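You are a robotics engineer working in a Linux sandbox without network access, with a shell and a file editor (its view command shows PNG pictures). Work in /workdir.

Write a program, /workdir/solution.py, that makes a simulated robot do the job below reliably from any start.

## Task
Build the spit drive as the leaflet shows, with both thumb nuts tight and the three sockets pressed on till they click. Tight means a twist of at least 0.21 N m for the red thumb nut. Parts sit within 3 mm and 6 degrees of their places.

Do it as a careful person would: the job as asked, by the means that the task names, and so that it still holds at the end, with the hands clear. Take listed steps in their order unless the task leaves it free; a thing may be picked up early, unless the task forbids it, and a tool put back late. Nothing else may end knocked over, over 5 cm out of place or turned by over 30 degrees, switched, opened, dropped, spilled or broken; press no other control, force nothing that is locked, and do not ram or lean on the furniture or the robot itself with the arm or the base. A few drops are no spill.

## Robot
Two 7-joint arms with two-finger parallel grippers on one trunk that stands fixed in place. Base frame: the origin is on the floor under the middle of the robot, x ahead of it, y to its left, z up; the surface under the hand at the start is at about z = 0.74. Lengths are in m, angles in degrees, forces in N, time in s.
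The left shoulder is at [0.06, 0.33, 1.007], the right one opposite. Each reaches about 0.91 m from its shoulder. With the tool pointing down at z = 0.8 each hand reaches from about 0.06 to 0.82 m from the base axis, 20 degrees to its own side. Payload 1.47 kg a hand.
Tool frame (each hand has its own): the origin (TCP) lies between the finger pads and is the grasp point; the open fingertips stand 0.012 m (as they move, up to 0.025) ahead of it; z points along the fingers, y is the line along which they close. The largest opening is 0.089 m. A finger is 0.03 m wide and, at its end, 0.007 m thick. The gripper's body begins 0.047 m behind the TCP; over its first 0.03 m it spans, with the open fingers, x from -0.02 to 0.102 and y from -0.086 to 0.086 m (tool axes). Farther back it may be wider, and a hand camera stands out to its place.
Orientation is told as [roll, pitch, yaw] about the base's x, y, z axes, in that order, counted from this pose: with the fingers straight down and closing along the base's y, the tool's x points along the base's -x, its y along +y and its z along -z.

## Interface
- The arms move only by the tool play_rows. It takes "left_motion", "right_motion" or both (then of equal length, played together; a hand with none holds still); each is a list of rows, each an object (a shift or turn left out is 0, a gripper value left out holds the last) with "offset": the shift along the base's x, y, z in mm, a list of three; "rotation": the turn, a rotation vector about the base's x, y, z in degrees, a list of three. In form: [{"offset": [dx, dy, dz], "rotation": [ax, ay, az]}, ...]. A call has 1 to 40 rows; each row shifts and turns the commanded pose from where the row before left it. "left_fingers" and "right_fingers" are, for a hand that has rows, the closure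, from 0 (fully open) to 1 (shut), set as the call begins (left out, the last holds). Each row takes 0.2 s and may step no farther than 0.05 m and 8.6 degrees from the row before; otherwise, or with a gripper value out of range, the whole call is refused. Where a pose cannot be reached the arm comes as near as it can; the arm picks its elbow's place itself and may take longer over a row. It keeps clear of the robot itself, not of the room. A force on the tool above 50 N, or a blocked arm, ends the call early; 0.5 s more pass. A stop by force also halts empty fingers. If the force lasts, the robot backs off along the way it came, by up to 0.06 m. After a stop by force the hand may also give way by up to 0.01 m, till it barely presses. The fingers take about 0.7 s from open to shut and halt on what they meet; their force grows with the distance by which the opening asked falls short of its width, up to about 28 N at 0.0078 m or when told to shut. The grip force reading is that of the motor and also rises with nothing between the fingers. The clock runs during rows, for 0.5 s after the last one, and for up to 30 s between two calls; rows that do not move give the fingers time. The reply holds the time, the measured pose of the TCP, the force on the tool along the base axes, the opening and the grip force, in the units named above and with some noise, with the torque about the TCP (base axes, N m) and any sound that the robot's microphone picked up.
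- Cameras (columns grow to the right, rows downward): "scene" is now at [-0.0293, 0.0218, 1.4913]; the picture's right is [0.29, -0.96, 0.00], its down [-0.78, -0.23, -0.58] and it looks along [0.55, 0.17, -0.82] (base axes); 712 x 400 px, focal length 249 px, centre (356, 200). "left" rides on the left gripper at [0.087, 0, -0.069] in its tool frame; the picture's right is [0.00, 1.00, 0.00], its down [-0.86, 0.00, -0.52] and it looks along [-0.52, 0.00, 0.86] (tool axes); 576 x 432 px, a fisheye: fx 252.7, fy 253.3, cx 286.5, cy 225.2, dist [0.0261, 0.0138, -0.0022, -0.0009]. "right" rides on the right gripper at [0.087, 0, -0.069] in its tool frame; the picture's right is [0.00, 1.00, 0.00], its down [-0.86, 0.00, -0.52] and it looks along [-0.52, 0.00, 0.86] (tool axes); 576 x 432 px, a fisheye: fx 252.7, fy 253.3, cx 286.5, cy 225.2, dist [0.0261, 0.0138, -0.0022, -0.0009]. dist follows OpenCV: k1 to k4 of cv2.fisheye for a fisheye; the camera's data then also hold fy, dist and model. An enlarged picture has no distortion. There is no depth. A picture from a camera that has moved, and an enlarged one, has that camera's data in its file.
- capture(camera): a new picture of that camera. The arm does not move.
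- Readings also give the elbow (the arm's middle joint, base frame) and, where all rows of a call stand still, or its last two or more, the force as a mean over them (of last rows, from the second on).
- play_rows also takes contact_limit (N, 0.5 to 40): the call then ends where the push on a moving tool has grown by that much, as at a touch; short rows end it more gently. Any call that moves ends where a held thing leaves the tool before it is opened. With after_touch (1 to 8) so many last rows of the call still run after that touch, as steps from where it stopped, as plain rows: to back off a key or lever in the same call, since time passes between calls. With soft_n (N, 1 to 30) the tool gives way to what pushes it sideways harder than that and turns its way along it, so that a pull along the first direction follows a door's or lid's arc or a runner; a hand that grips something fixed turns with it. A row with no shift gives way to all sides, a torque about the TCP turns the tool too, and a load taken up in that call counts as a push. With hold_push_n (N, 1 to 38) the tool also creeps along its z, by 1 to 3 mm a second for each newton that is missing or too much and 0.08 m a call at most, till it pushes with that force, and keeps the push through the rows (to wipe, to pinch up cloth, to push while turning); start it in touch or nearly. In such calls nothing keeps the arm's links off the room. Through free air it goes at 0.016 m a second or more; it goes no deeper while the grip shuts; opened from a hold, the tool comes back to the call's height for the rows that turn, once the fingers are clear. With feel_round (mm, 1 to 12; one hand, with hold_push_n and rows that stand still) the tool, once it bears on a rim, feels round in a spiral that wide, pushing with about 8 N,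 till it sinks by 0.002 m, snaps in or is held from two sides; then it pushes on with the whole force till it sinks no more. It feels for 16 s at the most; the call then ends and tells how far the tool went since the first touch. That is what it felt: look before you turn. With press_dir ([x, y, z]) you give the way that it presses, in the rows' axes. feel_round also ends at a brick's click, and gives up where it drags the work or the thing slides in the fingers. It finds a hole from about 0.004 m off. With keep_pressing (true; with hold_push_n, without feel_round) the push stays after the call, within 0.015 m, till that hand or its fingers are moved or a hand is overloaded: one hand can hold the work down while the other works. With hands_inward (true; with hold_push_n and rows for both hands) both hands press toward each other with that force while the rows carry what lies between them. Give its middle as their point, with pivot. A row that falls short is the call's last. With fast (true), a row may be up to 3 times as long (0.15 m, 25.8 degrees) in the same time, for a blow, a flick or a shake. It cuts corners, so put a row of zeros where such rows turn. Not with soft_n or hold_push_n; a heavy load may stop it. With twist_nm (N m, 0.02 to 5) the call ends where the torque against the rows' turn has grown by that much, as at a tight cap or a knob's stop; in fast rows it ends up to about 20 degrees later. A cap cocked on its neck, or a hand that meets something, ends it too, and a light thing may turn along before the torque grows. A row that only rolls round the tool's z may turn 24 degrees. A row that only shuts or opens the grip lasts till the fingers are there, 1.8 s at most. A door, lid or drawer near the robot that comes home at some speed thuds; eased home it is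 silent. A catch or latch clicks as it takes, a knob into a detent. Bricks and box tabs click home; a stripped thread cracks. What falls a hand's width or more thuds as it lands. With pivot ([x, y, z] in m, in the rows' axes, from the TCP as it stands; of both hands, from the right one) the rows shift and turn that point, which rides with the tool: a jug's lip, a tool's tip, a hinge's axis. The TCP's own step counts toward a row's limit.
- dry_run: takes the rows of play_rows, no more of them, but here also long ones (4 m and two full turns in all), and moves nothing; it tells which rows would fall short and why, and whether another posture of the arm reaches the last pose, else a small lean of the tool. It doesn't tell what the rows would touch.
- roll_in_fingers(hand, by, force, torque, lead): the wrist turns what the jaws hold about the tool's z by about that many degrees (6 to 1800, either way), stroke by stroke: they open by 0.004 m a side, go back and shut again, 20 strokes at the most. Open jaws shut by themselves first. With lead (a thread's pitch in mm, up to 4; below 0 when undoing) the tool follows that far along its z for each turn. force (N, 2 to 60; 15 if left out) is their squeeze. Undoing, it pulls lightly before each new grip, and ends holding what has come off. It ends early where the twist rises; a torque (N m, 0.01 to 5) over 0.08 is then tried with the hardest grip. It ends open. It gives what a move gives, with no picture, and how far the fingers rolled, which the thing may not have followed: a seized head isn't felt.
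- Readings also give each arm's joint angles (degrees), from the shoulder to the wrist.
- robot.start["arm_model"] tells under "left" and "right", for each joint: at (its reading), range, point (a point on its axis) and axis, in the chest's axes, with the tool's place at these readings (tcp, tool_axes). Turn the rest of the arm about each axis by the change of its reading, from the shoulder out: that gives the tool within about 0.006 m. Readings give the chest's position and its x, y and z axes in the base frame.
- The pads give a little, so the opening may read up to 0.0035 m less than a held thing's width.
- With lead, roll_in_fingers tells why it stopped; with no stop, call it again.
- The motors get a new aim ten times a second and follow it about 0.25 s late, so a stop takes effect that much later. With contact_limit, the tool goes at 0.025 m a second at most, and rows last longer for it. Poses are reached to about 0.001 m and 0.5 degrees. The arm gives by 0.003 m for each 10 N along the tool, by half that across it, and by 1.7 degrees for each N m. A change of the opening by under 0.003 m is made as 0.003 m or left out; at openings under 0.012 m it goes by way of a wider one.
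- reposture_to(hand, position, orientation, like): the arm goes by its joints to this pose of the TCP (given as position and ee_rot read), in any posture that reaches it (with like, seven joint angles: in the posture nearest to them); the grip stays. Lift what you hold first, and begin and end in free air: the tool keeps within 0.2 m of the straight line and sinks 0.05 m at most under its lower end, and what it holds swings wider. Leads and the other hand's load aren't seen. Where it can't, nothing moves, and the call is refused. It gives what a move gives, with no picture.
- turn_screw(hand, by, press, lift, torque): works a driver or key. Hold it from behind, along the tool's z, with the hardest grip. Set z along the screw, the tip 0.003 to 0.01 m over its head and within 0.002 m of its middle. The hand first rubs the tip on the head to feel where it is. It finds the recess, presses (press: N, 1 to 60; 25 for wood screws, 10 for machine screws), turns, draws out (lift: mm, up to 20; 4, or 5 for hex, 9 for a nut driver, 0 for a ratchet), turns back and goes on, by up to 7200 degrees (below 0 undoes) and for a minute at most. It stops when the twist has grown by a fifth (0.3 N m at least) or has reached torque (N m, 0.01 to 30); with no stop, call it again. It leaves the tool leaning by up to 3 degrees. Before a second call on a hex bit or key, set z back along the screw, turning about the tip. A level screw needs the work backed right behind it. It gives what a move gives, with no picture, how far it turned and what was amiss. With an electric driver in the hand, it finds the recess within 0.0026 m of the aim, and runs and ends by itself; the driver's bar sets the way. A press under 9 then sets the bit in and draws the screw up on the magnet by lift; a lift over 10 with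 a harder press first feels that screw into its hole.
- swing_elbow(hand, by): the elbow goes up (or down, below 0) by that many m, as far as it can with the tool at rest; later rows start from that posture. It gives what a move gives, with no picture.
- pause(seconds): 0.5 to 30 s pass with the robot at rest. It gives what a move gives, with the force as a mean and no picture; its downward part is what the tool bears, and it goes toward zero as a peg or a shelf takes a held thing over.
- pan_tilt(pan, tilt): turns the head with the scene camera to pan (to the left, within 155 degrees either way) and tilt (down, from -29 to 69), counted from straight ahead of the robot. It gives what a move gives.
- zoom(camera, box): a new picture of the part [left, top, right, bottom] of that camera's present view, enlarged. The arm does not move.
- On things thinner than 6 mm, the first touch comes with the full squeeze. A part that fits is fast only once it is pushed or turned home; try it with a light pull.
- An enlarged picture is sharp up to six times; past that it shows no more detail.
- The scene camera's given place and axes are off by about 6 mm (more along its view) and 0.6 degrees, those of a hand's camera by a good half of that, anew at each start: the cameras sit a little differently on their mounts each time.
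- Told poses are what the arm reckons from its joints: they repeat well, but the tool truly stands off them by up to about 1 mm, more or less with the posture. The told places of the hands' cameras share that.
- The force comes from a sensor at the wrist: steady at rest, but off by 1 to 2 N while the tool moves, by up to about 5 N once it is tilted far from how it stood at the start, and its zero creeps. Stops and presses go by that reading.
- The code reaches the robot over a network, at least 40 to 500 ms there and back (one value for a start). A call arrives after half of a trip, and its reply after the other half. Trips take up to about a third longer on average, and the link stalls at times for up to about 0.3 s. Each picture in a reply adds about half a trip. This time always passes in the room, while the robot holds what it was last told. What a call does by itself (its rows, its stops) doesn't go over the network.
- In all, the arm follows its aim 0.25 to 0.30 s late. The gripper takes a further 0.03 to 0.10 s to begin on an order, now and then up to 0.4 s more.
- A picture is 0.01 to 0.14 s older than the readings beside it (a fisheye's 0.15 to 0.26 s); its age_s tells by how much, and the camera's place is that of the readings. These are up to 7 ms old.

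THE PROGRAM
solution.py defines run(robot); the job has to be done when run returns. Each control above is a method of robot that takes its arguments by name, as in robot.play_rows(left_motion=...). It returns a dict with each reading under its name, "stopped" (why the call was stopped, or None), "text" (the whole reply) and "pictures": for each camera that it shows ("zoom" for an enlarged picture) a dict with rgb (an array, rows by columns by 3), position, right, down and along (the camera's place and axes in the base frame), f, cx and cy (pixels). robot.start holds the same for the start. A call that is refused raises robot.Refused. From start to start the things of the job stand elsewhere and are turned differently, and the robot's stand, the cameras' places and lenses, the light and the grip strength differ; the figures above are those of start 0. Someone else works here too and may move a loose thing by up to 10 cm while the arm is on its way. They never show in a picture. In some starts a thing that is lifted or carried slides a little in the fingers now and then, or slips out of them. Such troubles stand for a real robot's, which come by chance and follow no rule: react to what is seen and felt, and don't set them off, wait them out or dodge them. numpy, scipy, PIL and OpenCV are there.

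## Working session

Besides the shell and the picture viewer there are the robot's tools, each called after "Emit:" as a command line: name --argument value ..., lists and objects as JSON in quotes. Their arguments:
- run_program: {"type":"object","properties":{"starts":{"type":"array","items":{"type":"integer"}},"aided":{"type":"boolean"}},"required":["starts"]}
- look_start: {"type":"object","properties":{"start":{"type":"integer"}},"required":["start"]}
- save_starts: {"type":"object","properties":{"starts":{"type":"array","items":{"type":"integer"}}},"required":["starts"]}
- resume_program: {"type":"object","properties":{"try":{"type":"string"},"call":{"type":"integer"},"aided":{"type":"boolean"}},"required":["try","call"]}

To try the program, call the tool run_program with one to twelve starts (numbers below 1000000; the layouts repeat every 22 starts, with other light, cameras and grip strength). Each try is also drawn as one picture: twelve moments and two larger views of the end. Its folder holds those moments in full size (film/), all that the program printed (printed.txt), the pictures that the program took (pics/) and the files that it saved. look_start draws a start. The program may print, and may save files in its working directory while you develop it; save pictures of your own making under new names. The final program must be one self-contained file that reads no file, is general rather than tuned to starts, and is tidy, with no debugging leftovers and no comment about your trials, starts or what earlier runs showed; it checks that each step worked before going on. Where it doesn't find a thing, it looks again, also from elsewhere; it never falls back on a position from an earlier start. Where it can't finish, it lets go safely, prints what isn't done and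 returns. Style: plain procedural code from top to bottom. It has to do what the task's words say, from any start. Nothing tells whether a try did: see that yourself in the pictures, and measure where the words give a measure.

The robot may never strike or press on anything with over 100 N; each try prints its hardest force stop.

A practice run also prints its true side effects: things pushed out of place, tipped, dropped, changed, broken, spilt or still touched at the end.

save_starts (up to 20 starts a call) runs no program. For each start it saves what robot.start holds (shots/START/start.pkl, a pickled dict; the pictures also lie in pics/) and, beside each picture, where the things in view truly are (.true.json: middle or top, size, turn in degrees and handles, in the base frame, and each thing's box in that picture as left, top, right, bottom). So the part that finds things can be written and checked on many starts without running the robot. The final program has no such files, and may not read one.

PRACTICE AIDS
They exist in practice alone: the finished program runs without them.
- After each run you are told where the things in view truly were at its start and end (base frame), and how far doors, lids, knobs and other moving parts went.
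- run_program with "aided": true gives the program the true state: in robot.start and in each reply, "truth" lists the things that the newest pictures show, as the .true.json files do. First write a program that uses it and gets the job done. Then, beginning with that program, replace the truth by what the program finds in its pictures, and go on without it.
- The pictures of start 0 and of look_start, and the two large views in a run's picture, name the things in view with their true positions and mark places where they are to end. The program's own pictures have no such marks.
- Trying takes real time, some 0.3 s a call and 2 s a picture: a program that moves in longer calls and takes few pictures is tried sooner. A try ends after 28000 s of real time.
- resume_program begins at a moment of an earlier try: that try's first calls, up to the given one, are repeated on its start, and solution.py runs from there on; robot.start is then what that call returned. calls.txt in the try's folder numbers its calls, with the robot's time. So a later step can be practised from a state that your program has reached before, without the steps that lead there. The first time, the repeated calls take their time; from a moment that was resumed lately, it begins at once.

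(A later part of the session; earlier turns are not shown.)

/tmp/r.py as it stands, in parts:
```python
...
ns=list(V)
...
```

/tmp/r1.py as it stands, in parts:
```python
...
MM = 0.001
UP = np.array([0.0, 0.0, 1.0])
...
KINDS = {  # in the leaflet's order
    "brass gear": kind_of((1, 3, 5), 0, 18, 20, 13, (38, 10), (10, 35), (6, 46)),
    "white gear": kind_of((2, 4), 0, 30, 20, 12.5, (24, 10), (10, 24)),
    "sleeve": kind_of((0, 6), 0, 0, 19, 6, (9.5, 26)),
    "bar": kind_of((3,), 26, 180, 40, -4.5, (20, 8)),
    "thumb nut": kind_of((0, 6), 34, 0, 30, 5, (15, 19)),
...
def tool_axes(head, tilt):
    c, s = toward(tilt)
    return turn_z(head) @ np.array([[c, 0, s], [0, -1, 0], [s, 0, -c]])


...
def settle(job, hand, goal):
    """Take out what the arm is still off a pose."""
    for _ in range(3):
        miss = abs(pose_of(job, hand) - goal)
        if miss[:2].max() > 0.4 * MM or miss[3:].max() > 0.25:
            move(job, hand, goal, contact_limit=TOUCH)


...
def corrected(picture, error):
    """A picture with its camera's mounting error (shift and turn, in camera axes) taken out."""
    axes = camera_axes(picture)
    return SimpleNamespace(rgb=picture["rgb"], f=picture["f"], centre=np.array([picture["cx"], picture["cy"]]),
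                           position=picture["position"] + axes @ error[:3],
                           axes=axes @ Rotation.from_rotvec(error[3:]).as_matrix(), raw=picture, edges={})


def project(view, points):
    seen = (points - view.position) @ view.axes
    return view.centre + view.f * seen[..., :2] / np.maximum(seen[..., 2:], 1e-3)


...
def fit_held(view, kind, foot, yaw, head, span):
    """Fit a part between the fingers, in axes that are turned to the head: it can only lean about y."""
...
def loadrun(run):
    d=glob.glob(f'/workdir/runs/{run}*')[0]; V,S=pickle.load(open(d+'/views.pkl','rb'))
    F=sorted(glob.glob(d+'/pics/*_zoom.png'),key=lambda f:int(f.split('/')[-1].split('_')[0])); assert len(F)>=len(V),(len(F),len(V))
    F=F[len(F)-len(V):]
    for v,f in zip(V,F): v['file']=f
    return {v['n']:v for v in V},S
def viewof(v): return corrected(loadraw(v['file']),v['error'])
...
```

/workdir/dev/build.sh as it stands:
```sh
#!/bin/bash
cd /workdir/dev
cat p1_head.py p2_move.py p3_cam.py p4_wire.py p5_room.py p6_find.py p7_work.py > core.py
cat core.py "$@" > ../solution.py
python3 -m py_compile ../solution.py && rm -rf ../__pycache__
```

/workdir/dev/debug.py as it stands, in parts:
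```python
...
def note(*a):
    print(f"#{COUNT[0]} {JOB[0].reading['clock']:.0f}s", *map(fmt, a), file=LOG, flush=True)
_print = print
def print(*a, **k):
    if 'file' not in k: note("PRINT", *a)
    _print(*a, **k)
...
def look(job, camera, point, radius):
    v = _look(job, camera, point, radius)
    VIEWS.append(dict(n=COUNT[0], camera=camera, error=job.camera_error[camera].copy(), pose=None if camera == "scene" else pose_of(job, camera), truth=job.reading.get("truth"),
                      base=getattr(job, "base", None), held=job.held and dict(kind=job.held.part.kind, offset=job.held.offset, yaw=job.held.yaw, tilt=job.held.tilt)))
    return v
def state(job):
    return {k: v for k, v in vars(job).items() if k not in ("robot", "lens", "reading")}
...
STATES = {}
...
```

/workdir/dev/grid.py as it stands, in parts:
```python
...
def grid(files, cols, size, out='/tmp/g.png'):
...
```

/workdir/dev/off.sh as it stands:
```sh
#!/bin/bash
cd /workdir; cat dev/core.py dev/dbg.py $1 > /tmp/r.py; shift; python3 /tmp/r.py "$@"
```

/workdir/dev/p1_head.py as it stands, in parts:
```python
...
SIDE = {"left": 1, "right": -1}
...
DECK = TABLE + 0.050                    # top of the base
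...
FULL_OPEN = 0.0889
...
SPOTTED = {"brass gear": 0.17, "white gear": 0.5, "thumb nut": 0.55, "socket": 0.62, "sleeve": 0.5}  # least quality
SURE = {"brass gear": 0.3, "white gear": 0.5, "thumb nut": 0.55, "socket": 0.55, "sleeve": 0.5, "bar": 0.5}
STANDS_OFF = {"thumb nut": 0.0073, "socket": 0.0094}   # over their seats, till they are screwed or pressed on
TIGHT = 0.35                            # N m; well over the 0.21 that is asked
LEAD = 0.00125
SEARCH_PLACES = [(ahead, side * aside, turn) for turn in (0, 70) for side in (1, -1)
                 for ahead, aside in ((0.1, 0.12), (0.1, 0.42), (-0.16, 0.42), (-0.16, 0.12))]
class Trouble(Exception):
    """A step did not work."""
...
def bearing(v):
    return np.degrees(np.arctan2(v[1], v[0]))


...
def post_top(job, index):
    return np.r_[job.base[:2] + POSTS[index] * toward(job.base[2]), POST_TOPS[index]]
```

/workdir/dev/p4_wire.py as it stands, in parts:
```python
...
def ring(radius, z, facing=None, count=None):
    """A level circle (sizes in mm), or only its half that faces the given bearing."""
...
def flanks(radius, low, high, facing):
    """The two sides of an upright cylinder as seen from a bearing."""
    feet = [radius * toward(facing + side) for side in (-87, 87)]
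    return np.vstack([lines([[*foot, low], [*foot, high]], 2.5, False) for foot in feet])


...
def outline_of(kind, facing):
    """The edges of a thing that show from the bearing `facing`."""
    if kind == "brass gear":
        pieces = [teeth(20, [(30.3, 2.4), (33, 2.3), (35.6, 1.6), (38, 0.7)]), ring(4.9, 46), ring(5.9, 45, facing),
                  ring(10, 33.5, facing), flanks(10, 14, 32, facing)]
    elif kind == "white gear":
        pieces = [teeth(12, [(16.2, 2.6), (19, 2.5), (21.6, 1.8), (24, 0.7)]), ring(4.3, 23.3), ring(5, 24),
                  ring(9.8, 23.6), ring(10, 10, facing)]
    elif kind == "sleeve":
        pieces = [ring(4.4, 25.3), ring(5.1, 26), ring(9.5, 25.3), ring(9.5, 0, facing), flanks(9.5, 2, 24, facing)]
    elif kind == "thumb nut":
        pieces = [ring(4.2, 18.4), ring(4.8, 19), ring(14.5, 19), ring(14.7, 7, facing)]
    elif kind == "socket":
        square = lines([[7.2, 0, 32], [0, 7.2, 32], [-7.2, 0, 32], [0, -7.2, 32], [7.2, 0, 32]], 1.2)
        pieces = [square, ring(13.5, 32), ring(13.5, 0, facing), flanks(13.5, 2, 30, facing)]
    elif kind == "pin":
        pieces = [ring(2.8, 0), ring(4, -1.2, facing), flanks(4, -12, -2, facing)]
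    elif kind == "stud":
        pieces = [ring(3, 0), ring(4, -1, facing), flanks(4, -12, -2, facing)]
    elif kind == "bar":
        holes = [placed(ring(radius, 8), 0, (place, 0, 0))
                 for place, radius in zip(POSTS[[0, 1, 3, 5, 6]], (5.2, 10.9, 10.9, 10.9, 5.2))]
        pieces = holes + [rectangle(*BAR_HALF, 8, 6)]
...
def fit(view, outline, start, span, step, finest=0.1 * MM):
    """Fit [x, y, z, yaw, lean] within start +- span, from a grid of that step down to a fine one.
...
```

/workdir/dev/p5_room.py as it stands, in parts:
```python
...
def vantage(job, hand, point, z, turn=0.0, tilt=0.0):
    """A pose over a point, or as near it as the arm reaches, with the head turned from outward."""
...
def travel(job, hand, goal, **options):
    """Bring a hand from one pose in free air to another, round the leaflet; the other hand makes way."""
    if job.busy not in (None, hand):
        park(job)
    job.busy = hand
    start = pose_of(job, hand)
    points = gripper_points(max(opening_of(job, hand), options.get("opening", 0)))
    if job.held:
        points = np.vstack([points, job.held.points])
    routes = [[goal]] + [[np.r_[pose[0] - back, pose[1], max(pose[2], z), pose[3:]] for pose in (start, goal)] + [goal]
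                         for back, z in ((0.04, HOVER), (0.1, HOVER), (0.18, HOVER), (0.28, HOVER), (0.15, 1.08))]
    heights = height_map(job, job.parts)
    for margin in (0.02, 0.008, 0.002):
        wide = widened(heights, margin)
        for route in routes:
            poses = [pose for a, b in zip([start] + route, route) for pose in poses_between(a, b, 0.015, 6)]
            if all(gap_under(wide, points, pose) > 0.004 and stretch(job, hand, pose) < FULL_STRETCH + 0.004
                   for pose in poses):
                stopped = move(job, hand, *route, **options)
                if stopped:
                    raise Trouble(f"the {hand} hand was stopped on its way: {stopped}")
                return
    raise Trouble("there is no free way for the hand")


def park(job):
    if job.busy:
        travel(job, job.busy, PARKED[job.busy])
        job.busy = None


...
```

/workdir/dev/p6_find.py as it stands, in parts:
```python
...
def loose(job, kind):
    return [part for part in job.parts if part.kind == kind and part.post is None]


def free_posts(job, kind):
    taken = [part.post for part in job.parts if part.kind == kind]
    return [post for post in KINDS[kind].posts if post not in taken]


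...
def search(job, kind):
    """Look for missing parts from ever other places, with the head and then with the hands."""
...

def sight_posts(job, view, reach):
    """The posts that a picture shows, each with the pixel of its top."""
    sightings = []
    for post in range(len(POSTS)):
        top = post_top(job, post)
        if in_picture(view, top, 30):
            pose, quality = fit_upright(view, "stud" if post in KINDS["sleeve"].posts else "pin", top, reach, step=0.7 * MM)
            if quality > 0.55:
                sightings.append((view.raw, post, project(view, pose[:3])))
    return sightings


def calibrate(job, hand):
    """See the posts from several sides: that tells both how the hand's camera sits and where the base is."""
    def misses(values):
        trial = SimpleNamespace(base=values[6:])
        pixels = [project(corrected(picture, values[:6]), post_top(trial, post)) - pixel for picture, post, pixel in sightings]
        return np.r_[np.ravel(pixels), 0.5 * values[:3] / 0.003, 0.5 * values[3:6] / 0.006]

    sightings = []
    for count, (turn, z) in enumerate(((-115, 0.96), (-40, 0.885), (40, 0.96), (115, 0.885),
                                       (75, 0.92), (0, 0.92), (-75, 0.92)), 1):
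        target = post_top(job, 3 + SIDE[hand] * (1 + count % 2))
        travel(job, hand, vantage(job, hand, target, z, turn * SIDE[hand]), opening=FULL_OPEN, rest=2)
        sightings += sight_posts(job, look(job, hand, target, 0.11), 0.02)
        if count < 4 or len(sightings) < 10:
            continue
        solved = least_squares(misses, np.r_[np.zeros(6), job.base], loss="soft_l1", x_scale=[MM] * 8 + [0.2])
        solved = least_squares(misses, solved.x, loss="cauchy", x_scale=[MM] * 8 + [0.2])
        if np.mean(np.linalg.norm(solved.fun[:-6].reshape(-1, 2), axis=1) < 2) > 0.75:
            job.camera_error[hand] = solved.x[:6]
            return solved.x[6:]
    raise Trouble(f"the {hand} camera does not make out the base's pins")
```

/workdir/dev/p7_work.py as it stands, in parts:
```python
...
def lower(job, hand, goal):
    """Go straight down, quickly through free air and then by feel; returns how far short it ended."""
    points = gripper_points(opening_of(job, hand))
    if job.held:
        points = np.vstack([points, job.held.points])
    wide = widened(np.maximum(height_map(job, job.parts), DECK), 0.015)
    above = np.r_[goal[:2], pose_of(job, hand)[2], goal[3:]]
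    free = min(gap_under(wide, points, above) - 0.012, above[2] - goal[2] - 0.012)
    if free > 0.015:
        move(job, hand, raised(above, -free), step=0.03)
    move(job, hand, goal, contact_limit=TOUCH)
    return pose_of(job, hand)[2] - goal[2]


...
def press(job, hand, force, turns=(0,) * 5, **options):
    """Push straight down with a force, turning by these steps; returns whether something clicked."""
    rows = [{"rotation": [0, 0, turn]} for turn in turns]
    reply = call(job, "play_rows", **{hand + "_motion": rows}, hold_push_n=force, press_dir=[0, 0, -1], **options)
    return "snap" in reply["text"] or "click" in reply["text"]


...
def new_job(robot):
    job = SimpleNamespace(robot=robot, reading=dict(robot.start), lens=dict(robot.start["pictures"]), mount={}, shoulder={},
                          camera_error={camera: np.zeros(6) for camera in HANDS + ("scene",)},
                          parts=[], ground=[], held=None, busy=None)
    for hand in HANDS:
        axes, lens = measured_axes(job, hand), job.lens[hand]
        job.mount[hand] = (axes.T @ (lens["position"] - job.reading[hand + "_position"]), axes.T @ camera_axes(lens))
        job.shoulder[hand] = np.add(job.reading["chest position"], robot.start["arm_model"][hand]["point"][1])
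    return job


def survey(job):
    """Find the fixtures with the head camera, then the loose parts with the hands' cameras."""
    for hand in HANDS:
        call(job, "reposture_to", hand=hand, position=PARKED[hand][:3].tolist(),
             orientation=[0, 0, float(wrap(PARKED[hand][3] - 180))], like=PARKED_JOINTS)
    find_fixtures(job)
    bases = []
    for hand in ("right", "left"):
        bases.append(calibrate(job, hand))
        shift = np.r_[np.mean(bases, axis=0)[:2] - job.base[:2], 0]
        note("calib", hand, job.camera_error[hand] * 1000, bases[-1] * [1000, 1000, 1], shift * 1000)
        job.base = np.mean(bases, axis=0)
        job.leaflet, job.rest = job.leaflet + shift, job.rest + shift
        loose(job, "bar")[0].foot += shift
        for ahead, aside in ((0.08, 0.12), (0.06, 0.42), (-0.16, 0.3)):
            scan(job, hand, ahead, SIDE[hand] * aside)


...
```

```bash
cd /workdir; for r in 013_start4 016_start6 016_start18; do echo $r; awk '/grip socket/{p=1} /seat socket/{print substr($0,1,70); p=0} p' runs/$r/log.txt | grep -v "  parts\|grip sock\|{} \|fingers\|touch\|snap [TF]" | sed 's/J \[[^]]*\]//; s/  */ /g; s/contact_limit/cl/; s/stopped: //; s/the force on the tool changed by as much as was asked.*/TOUCH/; s/hold_push_n/hp/; s/\. play//' | cut -c1-130; done
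```

```text
013_start4
#268 794s  l 1 {'cl': 5} [475.2 273.1 872.2 18.7 0.3] F [0.1, 1.1, 0.2] w 0.03 
#269 795s  l 1 {'cl': 5} [475.6 273.1 867.1 18.7 0.3] F [-1.5, 1.2, 3.0] w 0.03 
#270 797s  l 5 {'hp': 20, 'soft_n': 2} [475.4 273. 863. 18.8 0.5] F [-2.4, 0.3, 16.6] w 0.03 
#271 798s  l 5 {'hp': 30, 'soft_n': 2} [475.3 272.7 858.5 18.7 1. ] F [-1.7, 0.5, 27.9] w 0.03 ['heard: snap']
#271 798s snap 30 -9.20
#274 802s seat socket [-0.15 -0.225 -0.25 ] 3.94 0.93
#288 828s  l 1 {'cl': 5} [476.4 159.1 871.7 -12.4 0.4] F [-0.3, 0.4, 0.0] w 0.03 
#289 829s  l 1 {'cl': 5} [475.8 160.1 872.7 -11.8 -0.3] F [0.1, 0.5, 0.1] w 0.03 
#290 830s  l 1 {'cl': 5} [477.4 159.5 871.8 -12.4 0.4] F [0.1, 0.4, 0.3] w 0.03 
#291 831s  l 1 {'cl': 5} [475.6 159.9 871.7 -12. -0.1] F [0.3, 0.5, 0.0] w 0.03 
#292 832s  l 1 {'cl': 5} [476.1 159.9 866.7 -12. 0. ] F [0.0, 1.1, 1.5] w 0.03 
#293 834s  l 5 {'hp': 20, 'soft_n': 2} [476.3 159.9 862.4 -12.1 0.5] F [-3.8, 2.4, 18.1] w 0.03 
#294 836s  l 5 {'hp': 30, 'soft_n': 2} [476. 160. 857.9 -12.1 0.9] F [-4.2, 3.2, 29.6] w 0.03 ['heard: snap']
#294 836s snap 30 -9.60
#297 840s seat socket [-0.75 -0.375 -0.4 ] 0.70 0.93
#308 860s  l 1 {'cl': 5} [476. 46.7 872.7 -35.7 0.2] F [0.1, 0.2, 0.2] w 0.03 
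#309 861s  l 1 {'cl': 5} [475.6 46.5 867.2 -35.7 -0.3] F [-2.1, 0.9, 1.8] w 0.03 
#310 863s  l 5 {'hp': 20, 'soft_n': 2} [475.5 46.5 863.2 -35.7 0.2] F [-3.2, 2.7, 18.3] w 0.03 
#311 865s  l 5 {'hp': 30, 'soft_n': 2} [475.4 46.5 858.9 -35.7 0.8] F [-3.1, 2.9, 28.9] w 0.03 ['heard: snap']
#311 865s snap 30 -9.60
#314 869s seat socket [-0.15 -0.45 0.275] -0.24 0.90
016_start6
#300 793s  l 1 {'cl': 5} [674.9 173.9 871.9 -24. 0.2] F [0.1, 0.1, -0.1] w 0.03 
#301 794s  l 1 {'cl': 5} [675.1 172.3 871.1 -24.1 -0.2] F [0.1, 0.4, -0.2] w 0.03 
#302 794s  l 1 {'cl': 5} [673.4 174.1 871. -23.6 0.2] F [0.1, 0.1, -0.1] w 0.03 
#303 795s  l 1 {'cl': 5} [674.4 173.5 872.4 -24.1 0. ] F [0.2, 0.3, -0.1] w 0.03 
#304 796s  l 1 {'cl': 5} [674.5 173.7 866.2 -24. 0.1] F [-2.3, 1.1, 2.7] w 0.03 
#305 798s  l 5 {'hp': 20, 'soft_n': 2} [674.6 173.6 862.1 -24. 0.7] F [-3.9, 1.2, 17.5] w 0.03 
#306 799s  l 5 {'hp': 30, 'soft_n': 2} [674.7 173.6 860.1 -24. 1.7] F [-1.3, 0.2, 26.1] w 0.03 
#309 803s seat socket [1.8 0.2 4. ] -0.66 0.77
#315 810s seat socket [ 0.9 0.5 -0.8] -0.02 0.92
#327 836s  r 1 {'cl': 5} [673.8 59.9 874.6 23.1 13.2] F [-0.8, 0.2, 0.2] w 0.03 
#328 837s  r 1 {'cl': 5} [674.9 60.4 874.8 22.6 12.5] F [-0.4, 0.4, -0.2] w 0.03 
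#329 838s  r 1 {'cl': 5} [673.7 60.1 874.8 23.1 13.2] F [-0.6, 0.2, -0.4] w 0.03 
#330 839s  r 1 {'cl': 5} [674.9 60. 874.5 23.1 12.6] F [-0.6, 0.5, -0.1] w 0.03 
#331 840s  r 1 {'cl': 5} [675.1 59.8 870.8 22.6 13.2] F [-1.2, -0.8, 3.1] w 0.03 
#332 841s  r 5 {'hp': 20, 'soft_n': 2} [675.1 58.7 865. 22.5 14. ] F [0.4, -0.7, 11.5] w 0.03 
#333 843s  r 5 {'hp': 30, 'soft_n': 2} [675. 58.7 864.5 22.4 14.4] F [-3.0, -2.7, 26.8] w 0.03 
#336 846s seat socket [0.4 0. 3.6] -1.49 0.95
#344 866s seat socket [ 0.5 0.7 -0.3] -1.49 0.97
#358 893s  r 1 {'cl': 5} [674.6 -52.9 874.8 34.6 4.4] F [-0.7, 0.6, -0.4] w 0.03 
#359 894s  r 1 {'cl': 5} [675.2 -53.3 870.4 34.5 4.2] F [-0.7, -0.8, 1.2] w 0.03 
#360 896s  r 5 {'hp': 20, 'soft_n': 2} [675.1 -52.8 870.5 34.4 4.8] F [-3.5, -2.8, 19.4] w 0.03 
#361 897s  r 5 {'hp': 30, 'soft_n': 2} [674.8 -54.6 859.7 34.4 5. ] F [-5.0, -4.4, 27.5] w 0.03 ['heard: snap']
#364 901s seat socket [ 0.3 -0.2 -0.8] -0.21 0.91
016_start18
#413 1092s  l 1 {'cl': 5} [676. 273.7 875.5 18. 30. ] F [0.1, -1.5, -0.9] w 0.03 
#414 1094s  l 1 {'cl': 5} [675.9 273.4 870.5 18. 30. ] F [-1.1, -0.6, 1.7] w 0.03 
#415 1096s  l 5 {'hp': 20, 'soft_n': 2} [676.1 273.1 867.1 17.9 30.3] F [-2.8, 0.7, 17.2] w 0.03 
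#416 1098s  l 5 {'hp': 30, 'soft_n': 2} [675.6 273.4 865.6 17.8 31. ] F [-2.2, -1.0, 27.8] w 0.03 
#419 1101s seat socket [0.2 0. 4.4] -0.07 0.87
#425 1115s seat socket [ 0.3 -0.4 -0.2] -0.71 0.94
#439 1143s  l 1 {'cl': 5} [675.5 160.3 871.9 -11.9 0.4] F [0.2, -1.6, -0.7] w 0.03 
#440 1145s  l 1 {'cl': 5} [674.7 160. 866. -11.4 0.8] F [0.2, -1.3, -0.3] w 0.03 ['stopped in row 1 (left hand): TOUCH
#441 1147s  l 5 {'hp': 20, 'soft_n': 2} [675. 160. 862.7 -11.5 0.8] F [-2.7, -1.7, 16.7] w 0.03 
#442 1149s  l 5 {'hp': 30, 'soft_n': 2} [674.9 160.1 861. -11.5 1.6] F [-2.6, -1.2, 27.0] w 0.03 
#445 1153s seat socket [ 0.9 -0.4 3.2] 0.57 0.84
#451 1163s seat socket [ 1.4 -0.8 0.5] 0.57 0.89
#463 1193s  r 1 {'cl': 5} [675.5 46.4 874.1 24.1 8. ] F [0.0, -0.2, -0.3] w 0.03 
#464 1194s  r 1 {'cl': 5} [676.3 47.2 874.9 24.1 7.9] F [-0.2, -0.3, -0.4] w 0.03 
#465 1195s  r 1 {'cl': 5} [676.2 47.4 874.5 24.1 8.4] F [-0.1, 0.0, -0.4] w 0.03 
#466 1196s  r 1 {'cl': 5} [675.3 46.3 873.8 24.6 7.9] F [-0.3, -0.3, -0.3] w 0.03 
#467 1197s  r 1 {'cl': 5} [676. 47.5 869.7 23.9 8.4] F [0.5, -0.4, 0.5] w 0.03 
#468 1199s  r 5 {'hp': 20, 'soft_n': 2} [676.1 47.5 864.5 24. 8.8] F [-4.4, -3.2, 17.4] w 0.03 
#469 1201s  r 5 {'hp': 30, 'soft_n': 2} [676.1 47.2 860.2 24. 9.6] F [-4.7, -3.6, 27.5] w 0.03 ['heard: snap']
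#472 1205s seat socket [ 0.8 0.6 -0.2] -0.16 0.95
```

```bash
cd /workdir
cat > /tmp/a.py <<'E'
# per-element radius/height bias of the ring models in the hand
import itertools
data={}
for run in ('016_start8','016_start18','016_start6','016_start12'):
  V,S=loadrun(run); last=None
  for n,v in V.items():
    h=v['held']
    if not h: last=None; continue
    if last is None and not(run=='016_start12' and (n==82 or n>400)): data.setdefault(h['kind'],[]).append(v)
    last=h
_o=outline_of
for kind,vs in data.items():
  if kind=='bar': continue
  for sc in (0.98,0.99,1.0,1.01):
    def outline_of(k,f):
        o=_o(k,f); o[:,:2]*=sc; return o
    R=[]
    for v in vs[:12]:
        h=v['held']; pose=v['pose']; foot=pose[:3]+tool_axes(*pose[3:])@h['offset']; view=viewof(v)
        s0,y0,l0,q0=fit_held(view,kind,foot,pose[3]+h['yaw'],pose[3],[0.002,0.5*MM,0.002,5 if KINDS[kind].period else 0,0])
        ray=foot+UP*KINDS[kind].height/2-view.position; ray/=np.linalg.norm(ray)
        d=(s0-foot)/MM; perp=np.cross(tool_axes(*pose[3:])[:,1],ray)
        R.append([d@ray,d@perp,q0])
    print(kind,sc,len(R),np.mean(R,0),np.std(R,0))
E
dev/off.sh /tmp/a.py
```

```text
brass gear 0.98 11 [-2.64 -0.03  0.83] [0.42 0.59 0.04]
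brass gear 0.99 11 [-1.86 -0.09  0.83] [0.26 0.6  0.04]
brass gear 1.0 11 [-1.2  -0.17  0.83] [0.26 0.61 0.04]
brass gear 1.01 11 [-0.36 -0.25  0.82] [0.33 0.64 0.04]
white gear 0.98 8 [-0.98  0.09  0.57] [1.18 0.6  0.04]
white gear 0.99 8 [-0.49  0.08  0.58] [0.99 0.6  0.04]
white gear 1.0 8 [0.55 0.03 0.57] [0.8  0.61 0.05]
white gear 1.01 8 [1.4  0.   0.57] [0.74 0.62 0.04]
sleeve 0.98 12 [ 0.19 -0.13  0.79] [1.1  0.77 0.06]
sleeve 0.99 12 [ 0.71 -0.17  0.79] [0.98 0.79 0.07]
sleeve 1.0 12 [ 1.29 -0.21  0.8 ] [1.01 0.79 0.07]
sleeve 1.01 12 [ 2.08 -0.27  0.81] [1.02 0.79 0.07]
thumb nut 0.98 8 [-2.47  0.17  0.86] [0.72 0.39 0.03]
thumb nut 0.99 8 [-1.38  0.14  0.86] [0.76 0.39 0.03]
thumb nut 1.0 8 [-0.36  0.08  0.85] [0.81 0.4  0.04]
thumb nut 1.01 8 [0.78 0.04 0.85] [0.84 0.41 0.03]
socket 0.98 11 [-0.59  0.09  0.8 ] [0.89 0.59 0.06]
socket 0.99 11 [0.39 0.02 0.82] [0.76 0.59 0.06]
socket 1.0 11 [ 1.22 -0.03  0.82] [0.72 0.59 0.06]
socket 1.01 11 [ 2.14 -0.09  0.81] [0.63 0.6  0.06]
```

```bash
cd /workdir/dev; python3 - <<'E'
import re
def sub(f,a,b):
    s=open(f).read(); assert s.count(a)==1,(f,a,s.count(a)); open(f,'w').write(s.replace(a,b))
sub('p4_wire.py','[(30.3, 2.4), (33, 2.3), (35.6, 1.6), (38, 0.7)]','[(30.6, 2.4), (33.3, 2.3), (35.9, 1.6), (38.3, 0.7)]')
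sub('p4_wire.py','[ring(4.4, 25.3), ring(5.1, 26), ring(9.5, 25.3), ring(9.5, 0, facing), flanks(9.5, 2, 24, facing)]','[ring(4.3, 25.3), ring(5, 26), ring(9.3, 25.3), ring(9.3, 0, facing), flanks(9.3, 2, 24, facing)]')
sub('p4_wire.py','[square, ring(13.5, 32), ring(13.5, 0, facing), flanks(13.5, 2, 30, facing)]','[square, ring(13.35, 32), ring(13.35, 0, facing), flanks(13.35, 2, 30, facing)]')
s=open('p6_find.py').read()
i=s.index('def calibrate')
s=s[:i]+'''def calibrate(job, hand):
    """See the posts from several sides: that tells both how the hand's camera sits and where the base is."""
    def misses(values):
        trial = SimpleNamespace(base=values[6:])
        pixels = [project(corrected(picture, values[:6]), post_top(trial, post)) - pixel for picture, post, pixel in sightings]
        return np.r_[np.ravel(pixels), 0.5 * values[:3] / 0.003, 0.5 * values[3:6] / 0.006]

    sightings = []
    for count, (post, turn, z) in enumerate(SIGHTS, 1):
        target = post_top(job, 3 + SIDE[hand] * post)
        travel(job, hand, vantage(job, hand, target, z, turn * SIDE[hand]), opening=FULL_OPEN, rest=2)
        if not sightings:
            sight_base(job, look(job, hand, target, 0.2))
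        sightings += sight_posts(job, look(job, hand, target, 0.11))
        if count < 6 or len(sightings) < 12:
            continue
        solved = least_squares(misses, np.r_[np.zeros(6), job.base], loss="soft_l1", x_scale=[MM] * 8 + [0.2])
        solved = least_squares(misses, solved.x, loss="cauchy", x_scale=[MM] * 8 + [0.2])
        if np.mean(np.linalg.norm(solved.fun[:-6].reshape(-1, 2), axis=1) < 2) > 0.7:
            note("calib", hand, count, len(sightings), solved.x[:6] * 1000, solved.x[6:] * [1000, 1000, 1], np.median(abs(solved.fun[:-6])))
            job.camera_error[hand], job.bases[hand] = solved.x[:6], solved.x[6:]
            shift_fixtures(job, solved.x[6:])
            return
    raise Trouble(f"the {hand} camera does not make out the base's pins")
'''
s=s.replace('''def sight_posts(job, view, reach):''','''def shift_fixtures(job, base):
    """Take a better place for the base; all that the head camera found was off alike."""
    shift = np.r_[base[:2] - job.base[:2], 0]
    job.base, job.leaflet, job.rest = base, job.leaflet + shift, job.rest + shift
    loose(job, "bar")[0].foot += shift


def sight_base(job, view):
    outline = outline_of("base", bearing(view.position[:2] - job.base[:2]))
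    pose, quality = fit(view, outline, [*job.base[:2], DECK, job.base[2], 0], [0.04, 0.04, 0, 2, 0], 2 * MM, 0.5 * MM)
    note("base", (pose[:2] - job.base[:2]) / MM, pose[3], quality)
    if quality > 0.3:
        shift_fixtures(job, pose[[0, 1, 3]])


def sight_posts(job, view):''').replace('top, reach, step=0.7 * MM)','top, 0.018, 0.7 * MM)')
open('p6_find.py','w').write(s)
sub('p1_head.py','SEARCH_PLACES =','''SIGHTS = ((2, -115, 0.96), (-1, -70, 0.885), (3, -25, 0.89), (0, 25, 0.96), (3, 70, 0.96), (-1, 115, 0.89),
          (2, 90, 0.92), (1, 0, 0.92), (2, -90, 0.92))   # post (from the middle to the hand's side), turn, height
SEARCH_PLACES =''')
sub('p1_head.py','"socket": 0.0094}','"socket": 0.005}')
sub('p5_room.py','''    job.busy = hand
''','''    job.busy, job.base = hand, job.bases.get(hand, job.base)
''')
s=open('p7_work.py').read()
i=s.index('    bases = []'); j=s.index('        for ahead, aside in ((0.08')
s=s[:i]+'''    for hand in ("right", "left"):
        calibrate(job, hand)
'''+s[j:]
s=s.replace('parts=[], ground=[],','bases={}, parts=[], ground=[],')
open('p7_work.py','w').write(s)
E
cat > x_survey.py <<'E'
def assemble(job):
    park(job)
    STATES[0] = pickle.dumps(state(job))
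    for k in SPOTTED:
        if len(loose(job,k))<len(free_posts(job,k)): note("MISSING",k); search(job,k)
    STATES[1] = pickle.dumps(state(job))
    _print("n", len(job.parts))
E
./build.sh debug.py x_survey.py; echo ok
```

```text
ok
```

Emit:
run_program --starts '[10,16,3,14,9,5]' --aided true

```text
start 10: the program ran to its end; ended at 101 s after 52 calls; force stops 0; side effects: none; picture: runs/017_start10/film.png
truly, at the start (base frame, m): large brass gear middle [0.509, 0.282, 0.763], turned 159.0 degrees; large brass gear middle [0.661, 0.379, 0.763], turned -144.0 degrees; large brass gear middle [0.682, 0.071, 0.763], turned -112.0 degrees; small white gear middle [0.637, -0.301, 0.752], turned -125.0 degrees; spacer sleeve middle [0.543, 0.38, 0.753], turned -3.0 degrees; small white gear middle [0.39, -0.284, 0.752], turned -11.0 degrees; spacer sleeve middle [0.409, 0.371, 0.753], turned -117.0 degrees; blue bearing bar middle [0.49, -0.028, 0.758], turned -99.0 degrees; red thumb nut middle [0.667, -0.47, 0.749], turned 129.0 degrees; red thumb nut middle [0.667, -0.173, 0.749], turned -44.0 degrees; black spit socket middle [0.543, -0.34, 0.756], turned 177.0 degrees; black spit socket middle [0.543, -0.273, 0.756], turned -109.0 degrees; black spit socket middle [0.752, -0.385, 0.756], turned -116.0 degrees; bar rest middle [0.49, -0.028, 0.747], turned -99.0 degrees
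truly, at the end (base frame, m): large brass gear middle [0.509, 0.282, 0.763], turned 159.0 degrees; large brass gear middle [0.661, 0.379, 0.763], turned -144.0 degrees; large brass gear middle [0.682, 0.071, 0.763], turned -112.0 degrees; small white gear middle [0.637, -0.301, 0.752], turned -125.0 degrees; spacer sleeve middle [0.543, 0.38, 0.753], turned -3.0 degrees; small white gear middle [0.39, -0.284, 0.752], turned -11.0 degrees; spacer sleeve middle [0.409, 0.371, 0.753], turned -117.0 degrees; blue bearing bar middle [0.49, -0.028, 0.758], turned -99.0 degrees; red thumb nut middle [0.667, -0.47, 0.749], turned 129.0 degrees; red thumb nut middle [0.667, -0.173, 0.749], turned -44.0 degrees; black spit socket middle [0.543, -0.34, 0.756], turned 177.0 degrees; black spit socket middle [0.543, -0.273, 0.756], turned -109.0 degrees; black spit socket middle [0.752, -0.385, 0.756], turned -116.0 degrees
n 13

start 16: the program ran to its end; ended at 81 s after 51 calls; force stops 0; side effects: none; picture: runs/017_start16/film.png
truly, at the start (base frame, m): large brass gear middle [0.654, 0.224, 0.763], turned 6.0 degrees; large brass gear middle [0.661, 0.332, 0.763], turned -4.0 degrees; large brass gear middle [0.591, 0.467, 0.763], turned -163.0 degrees; small white gear middle [0.596, -0.31, 0.752], turned 109.0 degrees; spacer sleeve middle [0.401, 0.319, 0.753], turned -138.0 degrees; small white gear middle [0.729, -0.266, 0.752], turned 83.0 degrees; spacer sleeve middle [0.528, 0.386, 0.753], turned -111.0 degrees; blue bearing bar middle [0.49, 0.088, 0.758], turned -94.0 degrees; red thumb nut middle [0.363, -0.123, 0.749], turned 25.0 degrees; red thumb nut middle [0.595, -0.392, 0.749], turned 43.0 degrees; black spit socket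 middle [0.684, -0.021, 0.756], turned -141.0 degrees; black spit socket middle [0.666, -0.092, 0.756], turned 80.0 degrees; black spit socket middle [0.532, -0.177, 0.756], turned -167.0 degrees; bar rest middle [0.49, 0.088, 0.747], turned -94.0 degrees
truly, at the end (base frame, m): large brass gear middle [0.654, 0.224, 0.763], turned 6.0 degrees; large brass gear middle [0.661, 0.332, 0.763], turned -4.0 degrees; large brass gear middle [0.591, 0.467, 0.763], turned -163.0 degrees; small white gear middle [0.596, -0.31, 0.752], turned 109.0 degrees; spacer sleeve middle [0.401, 0.319, 0.753], turned -138.0 degrees; small white gear middle [0.729, -0.266, 0.752], turned 83.0 degrees; spacer sleeve middle [0.528, 0.386, 0.753], turned -111.0 degrees; blue bearing bar middle [0.49, 0.088, 0.758], turned -94.0 degrees; red thumb nut middle [0.363, -0.123, 0.749], turned 25.0 degrees; red thumb nut middle [0.595, -0.392, 0.749], turned 43.0 degrees; black spit socket middle [0.684, -0.021, 0.756], turned -141.0 degrees; black spit socket middle [0.666, -0.092, 0.756], turned 80.0 degrees; black spit socket middle [0.532, -0.177, 0.756], turned -167.0 degrees
n 13

start 3: the program ran to its end; ended at 108 s after 51 calls; force stops 0; side effects: none; picture: runs/017_start3/film.png
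truly, at the start (base frame, m): large brass gear middle [0.627, 0.356, 0.763], turned 25.0 degrees; large brass gear middle [0.473, 0.574, 0.763], turned -64.0 degrees; large brass gear middle [0.445, 0.372, 0.763], turned -52.0 degrees; small white gear middle [0.653, -0.247, 0.752], turned -69.0 degrees; spacer sleeve middle [0.347, 0.447, 0.753], turned 78.0 degrees; small white gear middle [0.51, -0.174, 0.752], turned -30.0 degrees; spacer sleeve middle [0.353, 0.384, 0.753], turned -80.0 degrees; blue bearing bar middle [0.399, 0.087, 0.758], turned -94.0 degrees; red thumb nut middle [0.39, -0.312, 0.749], turned 77.0 degrees; red thumb nut middle [0.503, -0.019, 0.749], turned 26.0 degrees; black spit socket middle [0.498, 0.106, 0.756], turned 86.0 degrees; black spit socket middle [0.368, -0.159, 0.756], turned 126.0 degrees; black spit socket middle [0.737, -0.377, 0.756], turned -80.0 degrees; bar rest middle [0.399, 0.087, 0.747], turned -94.0 degrees
truly, at the end (base frame, m): large brass gear middle [0.627, 0.356, 0.763], turned 25.0 degrees; large brass gear middle [0.473, 0.574, 0.763], turned -64.0 degrees; large brass gear middle [0.445, 0.372, 0.763], turned -52.0 degrees; small white gear middle [0.653, -0.247, 0.752], turned -69.0 degrees; spacer sleeve middle [0.347, 0.447, 0.753], turned 78.0 degrees; small white gear middle [0.51, -0.174, 0.752], turned -30.0 degrees; spacer sleeve middle [0.353, 0.384, 0.753], turned -80.0 degrees; blue bearing bar middle [0.399, 0.087, 0.758], turned -94.0 degrees; red thumb nut middle [0.39, -0.312, 0.749], turned 77.0 degrees; red thumb nut middle [0.503, -0.019, 0.749], turned 26.0 degrees; black spit socket middle [0.498, 0.106, 0.756], turned 86.0 degrees; black spit socket middle [0.368, -0.159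, 0.756], turned 126.0 degrees; black spit socket middle [0.737, -0.377, 0.756], turned -80.0 degrees
n 13

start 14: the program ran to its end; ended at 113 s after 53 calls; force stops 0; side effects: none; picture: runs/017_start14/film.png
truly, at the start (base frame, m): large brass gear middle [0.726, 0.081, 0.763], turned 3.0 degrees; large brass gear middle [0.7, 0.327, 0.763], turned -96.0 degrees; large brass gear middle [0.579, 0.28, 0.763], turned 104.0 degrees; small white gear middle [0.452, -0.377, 0.752], turned -58.0 degrees; spacer sleeve middle [0.644, 0.417, 0.753], turned 8.0 degrees; small white gear middle [0.836, -0.338, 0.752], turned 11.0 degrees; spacer sleeve middle [0.464, 0.247, 0.753], turned -66.0 degrees; blue bearing bar middle [0.467, 0.007, 0.758], turned -91.0 degrees; red thumb nut middle [0.738, -0.457, 0.749], turned -98.0 degrees; red thumb nut middle [0.709, -0.065, 0.749], turned 84.0 degrees; black spit socket middle [0.541, -0.179, 0.756], turned 14.0 degrees; black spit socket middle [0.405, -0.186, 0.756], turned -175.0 degrees; black spit socket middle [0.627, -0.46, 0.756], turned 160.0 degrees; bar rest middle [0.467, 0.007, 0.747], turned -91.0 degrees
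truly, at the end (base frame, m): large brass gear middle [0.726, 0.081, 0.763], turned 3.0 degrees; large brass gear middle [0.7, 0.327, 0.763], turned -96.0 degrees; large brass gear middle [0.579, 0.28, 0.763], turned 104.0 degrees; small white gear middle [0.452, -0.377, 0.752], turned -58.0 degrees; spacer sleeve middle [0.644, 0.417, 0.753], turned 8.0 degrees; small white gear middle [0.836, -0.338, 0.752], turned 11.0 degrees; spacer sleeve middle [0.464, 0.247, 0.753], turned -66.0 degrees; blue bearing bar middle [0.467, 0.007, 0.758], turned -91.0 degrees; red thumb nut middle [0.738, -0.457, 0.749], turned -98.0 degrees; red thumb nut middle [0.709, -0.065, 0.749], turned 84.0 degrees; black spit socket middle [0.541, -0.179, 0.756], turned 14.0 degrees; black spit socket middle [0.405, -0.186, 0.756], turned -175.0 degrees; black spit socket middle [0.627, -0.46, 0.756], turned 160.0 degrees
n 13

start 9: the program ran to its end; ended at 101 s after 50 calls; force stops 0; side effects: none; picture: runs/017_start9/film.png
truly, at the start (base frame, m): large brass gear middle [0.543, 0.525, 0.763], turned -55.0 degrees; large brass gear middle [0.732, 0.392, 0.763], turned 71.0 degrees; large brass gear middle [0.518, 0.333, 0.763], turned 156.0 degrees; small white gear middle [0.727, -0.057, 0.752], turned 98.0 degrees; spacer sleeve middle [0.582, 0.427, 0.753], turned 175.0 degrees; small white gear middle [0.456, -0.174, 0.752], turned -109.0 degrees; spacer sleeve middle [0.459, 0.522, 0.753], turned 177.0 degrees; blue bearing bar middle [0.518, 0.071, 0.758], turned -83.0 degrees; red thumb nut middle [0.657, -0.174, 0.749], turned -174.0 degrees; red thumb nut middle [0.583, -0.311, 0.749], turned -155.0 degrees; black spit socket middle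 [0.54, -0.237, 0.756], turned -82.0 degrees; black spit socket middle [0.616, -0.386, 0.756], turned -7.0 degrees; black spit socket middle [0.405, 0.075, 0.756], turned -69.0 degrees; bar rest middle [0.518, 0.071, 0.747], turned -83.0 degrees
truly, at the end (base frame, m): large brass gear middle [0.543, 0.525, 0.763], turned -55.0 degrees; large brass gear middle [0.732, 0.392, 0.763], turned 71.0 degrees; large brass gear middle [0.518, 0.333, 0.763], turned 156.0 degrees; small white gear middle [0.727, -0.057, 0.752], turned 98.0 degrees; spacer sleeve middle [0.582, 0.427, 0.753], turned 175.0 degrees; small white gear middle [0.456, -0.174, 0.752], turned -109.0 degrees; spacer sleeve middle [0.459, 0.522, 0.753], turned 177.0 degrees; blue bearing bar middle [0.518, 0.071, 0.758], turned -83.0 degrees; red thumb nut middle [0.657, -0.174, 0.749], turned -174.0 degrees; red thumb nut middle [0.583, -0.311, 0.749], turned -155.0 degrees; black spit socket middle [0.54, -0.237, 0.756], turned -82.0 degrees; black spit socket middle [0.616, -0.386, 0.756], turned -7.0 degrees; black spit socket middle [0.405, 0.075, 0.756], turned -69.0 degrees; bar rest middle [0.518, 0.071, 0.747], turned -83.0 degrees; leaflet middle [0.904, -0.017, 0.873], turned -96.0 degrees
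)
    ~~~~~~^^^^^
  File "solution.py", line 1225, in survey
    calibrate(job, hand)
    ~~~~~~~~~^^^^^^^^^^^
  File "solution.py", line 827, in calibrate
    raise Trouble(f"the {hand} camera does not make out the base's pins")
<run_path>.Trouble: the left camera does not make out the base's pins

start 5: the program ran to its end; ended at 84 s after 51 calls; force stops 0; side effects: none; picture: runs/017_start5/film.png
truly, at the start (base frame, m): large brass gear middle [0.727, 0.195, 0.763], turned -106.0 degrees; large brass gear middle [0.689, 0.429, 0.763], turned 104.0 degrees; large brass gear middle [0.506, 0.405, 0.763], turned -21.0 degrees; small white gear middle [0.578, -0.379, 0.752], turned -16.0 degrees; spacer sleeve middle [0.401, 0.305, 0.753], turned 163.0 degrees; small white gear middle [0.728, 0.075, 0.752], turned 46.0 degrees; spacer sleeve middle [0.606, 0.553, 0.753], turned -112.0 degrees; blue bearing bar middle [0.496, 0.108, 0.758], turned -104.0 degrees; red thumb nut middle [0.469, -0.214, 0.749], turned -17.0 degrees; red thumb nut middle [0.557, -0.156, 0.749], turned 87.0 degrees; black spit socket middle [0.447, -0.296, 0.756], turned 44.0 degrees; black spit socket middle [0.41, -0.156, 0.756], turned -175.0 degrees; black spit socket middle [0.662, -0.157, 0.756], turned 117.0 degrees; bar rest middle [0.496, 0.108, 0.747], turned -104.0 degrees
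truly, at the end (base frame, m): large brass gear middle [0.727, 0.195, 0.763], turned -106.0 degrees; large brass gear middle [0.689, 0.429, 0.763], turned 104.0 degrees; large brass gear middle [0.506, 0.405, 0.763], turned -21.0 degrees; small white gear middle [0.578, -0.379, 0.752], turned -16.0 degrees; spacer sleeve middle [0.401, 0.305, 0.753], turned 163.0 degrees; small white gear middle [0.728, 0.075, 0.752], turned 46.0 degrees; spacer sleeve middle [0.606, 0.553, 0.753], turned -112.0 degrees; blue bearing bar middle [0.496, 0.108, 0.758], turned -104.0 degrees; red thumb nut middle [0.469, -0.214, 0.749], turned -17.0 degrees; red thumb nut middle [0.557, -0.156, 0.749], turned 87.0 degrees; black spit socket middle [0.447, -0.296, 0.756], turned 44.0 degrees; black spit socket middle [0.41, -0.156, 0.756], turned -175.0 degrees; black spit socket middle [0.662, -0.157, 0.756], turned 117.0 degrees
n 13
```

```bash
cd /workdir; for r in runs/017*; do echo $r; grep -h " calib \| base \|MISSING\|END" $r/log.txt | sed 's/  */ /g' | cut -c1-170; done; cat > /tmp/a.py <<'E'
for s in (10,16,3,14,5):
    V,S=loadrun(f'017_start{s}'); job=SimpleNamespace(**pickle.loads(S[1])); b=loose(job,'bar')[0]
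    print(s,'base',job.base*[1000,1000,1],'bar',b.foot*1000,b.yaw,'leaflet',job.leaflet)
V,S=loadrun('017_start9'); ns=[n for n in V if V[n]['camera']=='left']
grid([V[n]['file'] for n in ns[:12]],4,340)
E
dev/off.sh /tmp/a.py
```

```text
runs/017_start10
#13 26s base [-7.5 2.5] 90.47 0.36
#24 43s calib right 6 15 [-0.07 0.152 4.152 -0.566 -2.634 1.475] [575.708 9.324 90.117] 0.23
#33 66s base [-5.5 1.5] 90.54 0.37
#36 69s base [ 2. -8.] 90.54 0.40
#45 84s calib left 6 14 [ 0.396 4.543 4.901 3.381 -10.384 2.643] [575.726 8.137 89.958] 0.19
#52 101s END real 102.56
runs/017_start14
#13 27s base [ 10. -17.] 89.84 0.28
#26 50s calib right 7 14 [ 0.31 1.137 -6.148 4.733 2.071 -0.412] [624.717 9.767 90.048] 0.17
#35 74s base [ 0.5 -2.5] 90.05 0.38
#46 94s calib left 6 16 [ 1.532 -1.015 2.509 -3.146 0.06 -2.283] [624.341 10.126 89.99 ] 0.17
#53 113s END real 103.41
runs/017_start16
#13 22s base [-8.5 -1.5] 90.42 0.47
#24 34s calib right 6 20 [-3.045 0.758 3.969 -5.421 -2.416 7.67 ] [575.54 110.82 89.971] 0.36
#33 54s base [-2. 0.] 89.97 0.47
#44 68s calib left 6 12 [-2.682 1.479 1.516 3.514 1.073 -0.249] [576.221 110.681 90.127] 0.18
#51 81s END real 86.91
runs/017_start3
#13 27s base [1.5 6. ] 90.47 0.42
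#24 46s calib right 6 14 [-4.738 2.311 -2.309 -2.182 0.134 2.759] [575.324 60.957 89.942] 0.21
#33 70s base [ 3. -5.5] 89.73 0.44
#44 89s calib left 6 14 [ 3.74 -0.076 2.078 -0.59 2.119 -2.674] [575.345 60.239 89.98 ] 0.23
#51 107s END real 105.87
runs/017_start5
#13 22s base [8. 9.] 90.21 0.52
#24 35s calib right 6 20 [ 0.149 -4.642 1.859 -4.687 2.232 -0.114] [625.467 108.412 89.945] 0.21
#33 55s base [0.5 3.5] 90.36 0.38
#44 69s calib left 6 14 [-2.635 -1.18 -3.02 2.868 2.975 5.658] [624.712 109.149 89.987] 0.17
#51 84s END real 90.37
runs/017_start9
#13 27s base [ 6. -36.5] 89.37 0.36
#24 45s calib right 6 16 [-2.483 5.279 -0.251 3.837 1.467 -5.023] [625.452 54.515 89.977] 0.19
#33 70s base [1.5 1. ] 89.35 0.32
#50 100s END real 100.78
10 base [575.73   8.14  89.96] bar [489.73 -30.11 754.  ] 80.94472885356844 leaflet [ 0.77  0.01 87.17]
16 base [576.22 110.68  90.13] bar [490.97  89.31 754.  ] 85.55468507356997 leaflet [ 0.8   0.06 85.7 ]
3 base [575.35  60.24  89.98] bar [400.47  87.61 754.  ] 86.2132502478559 leaflet [  0.72   0.01 107.89]
14 base [624.34  10.13  89.99] bar [469.72   7.88 754.  ] 89.83535870642851 leaflet [  0.82  -0.03 101.33]
5 base [624.71 109.15  89.99] bar [498.59 108.4  754.  ] 75.51156616570951 leaflet [ 0.85  0.15 95.55]
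```

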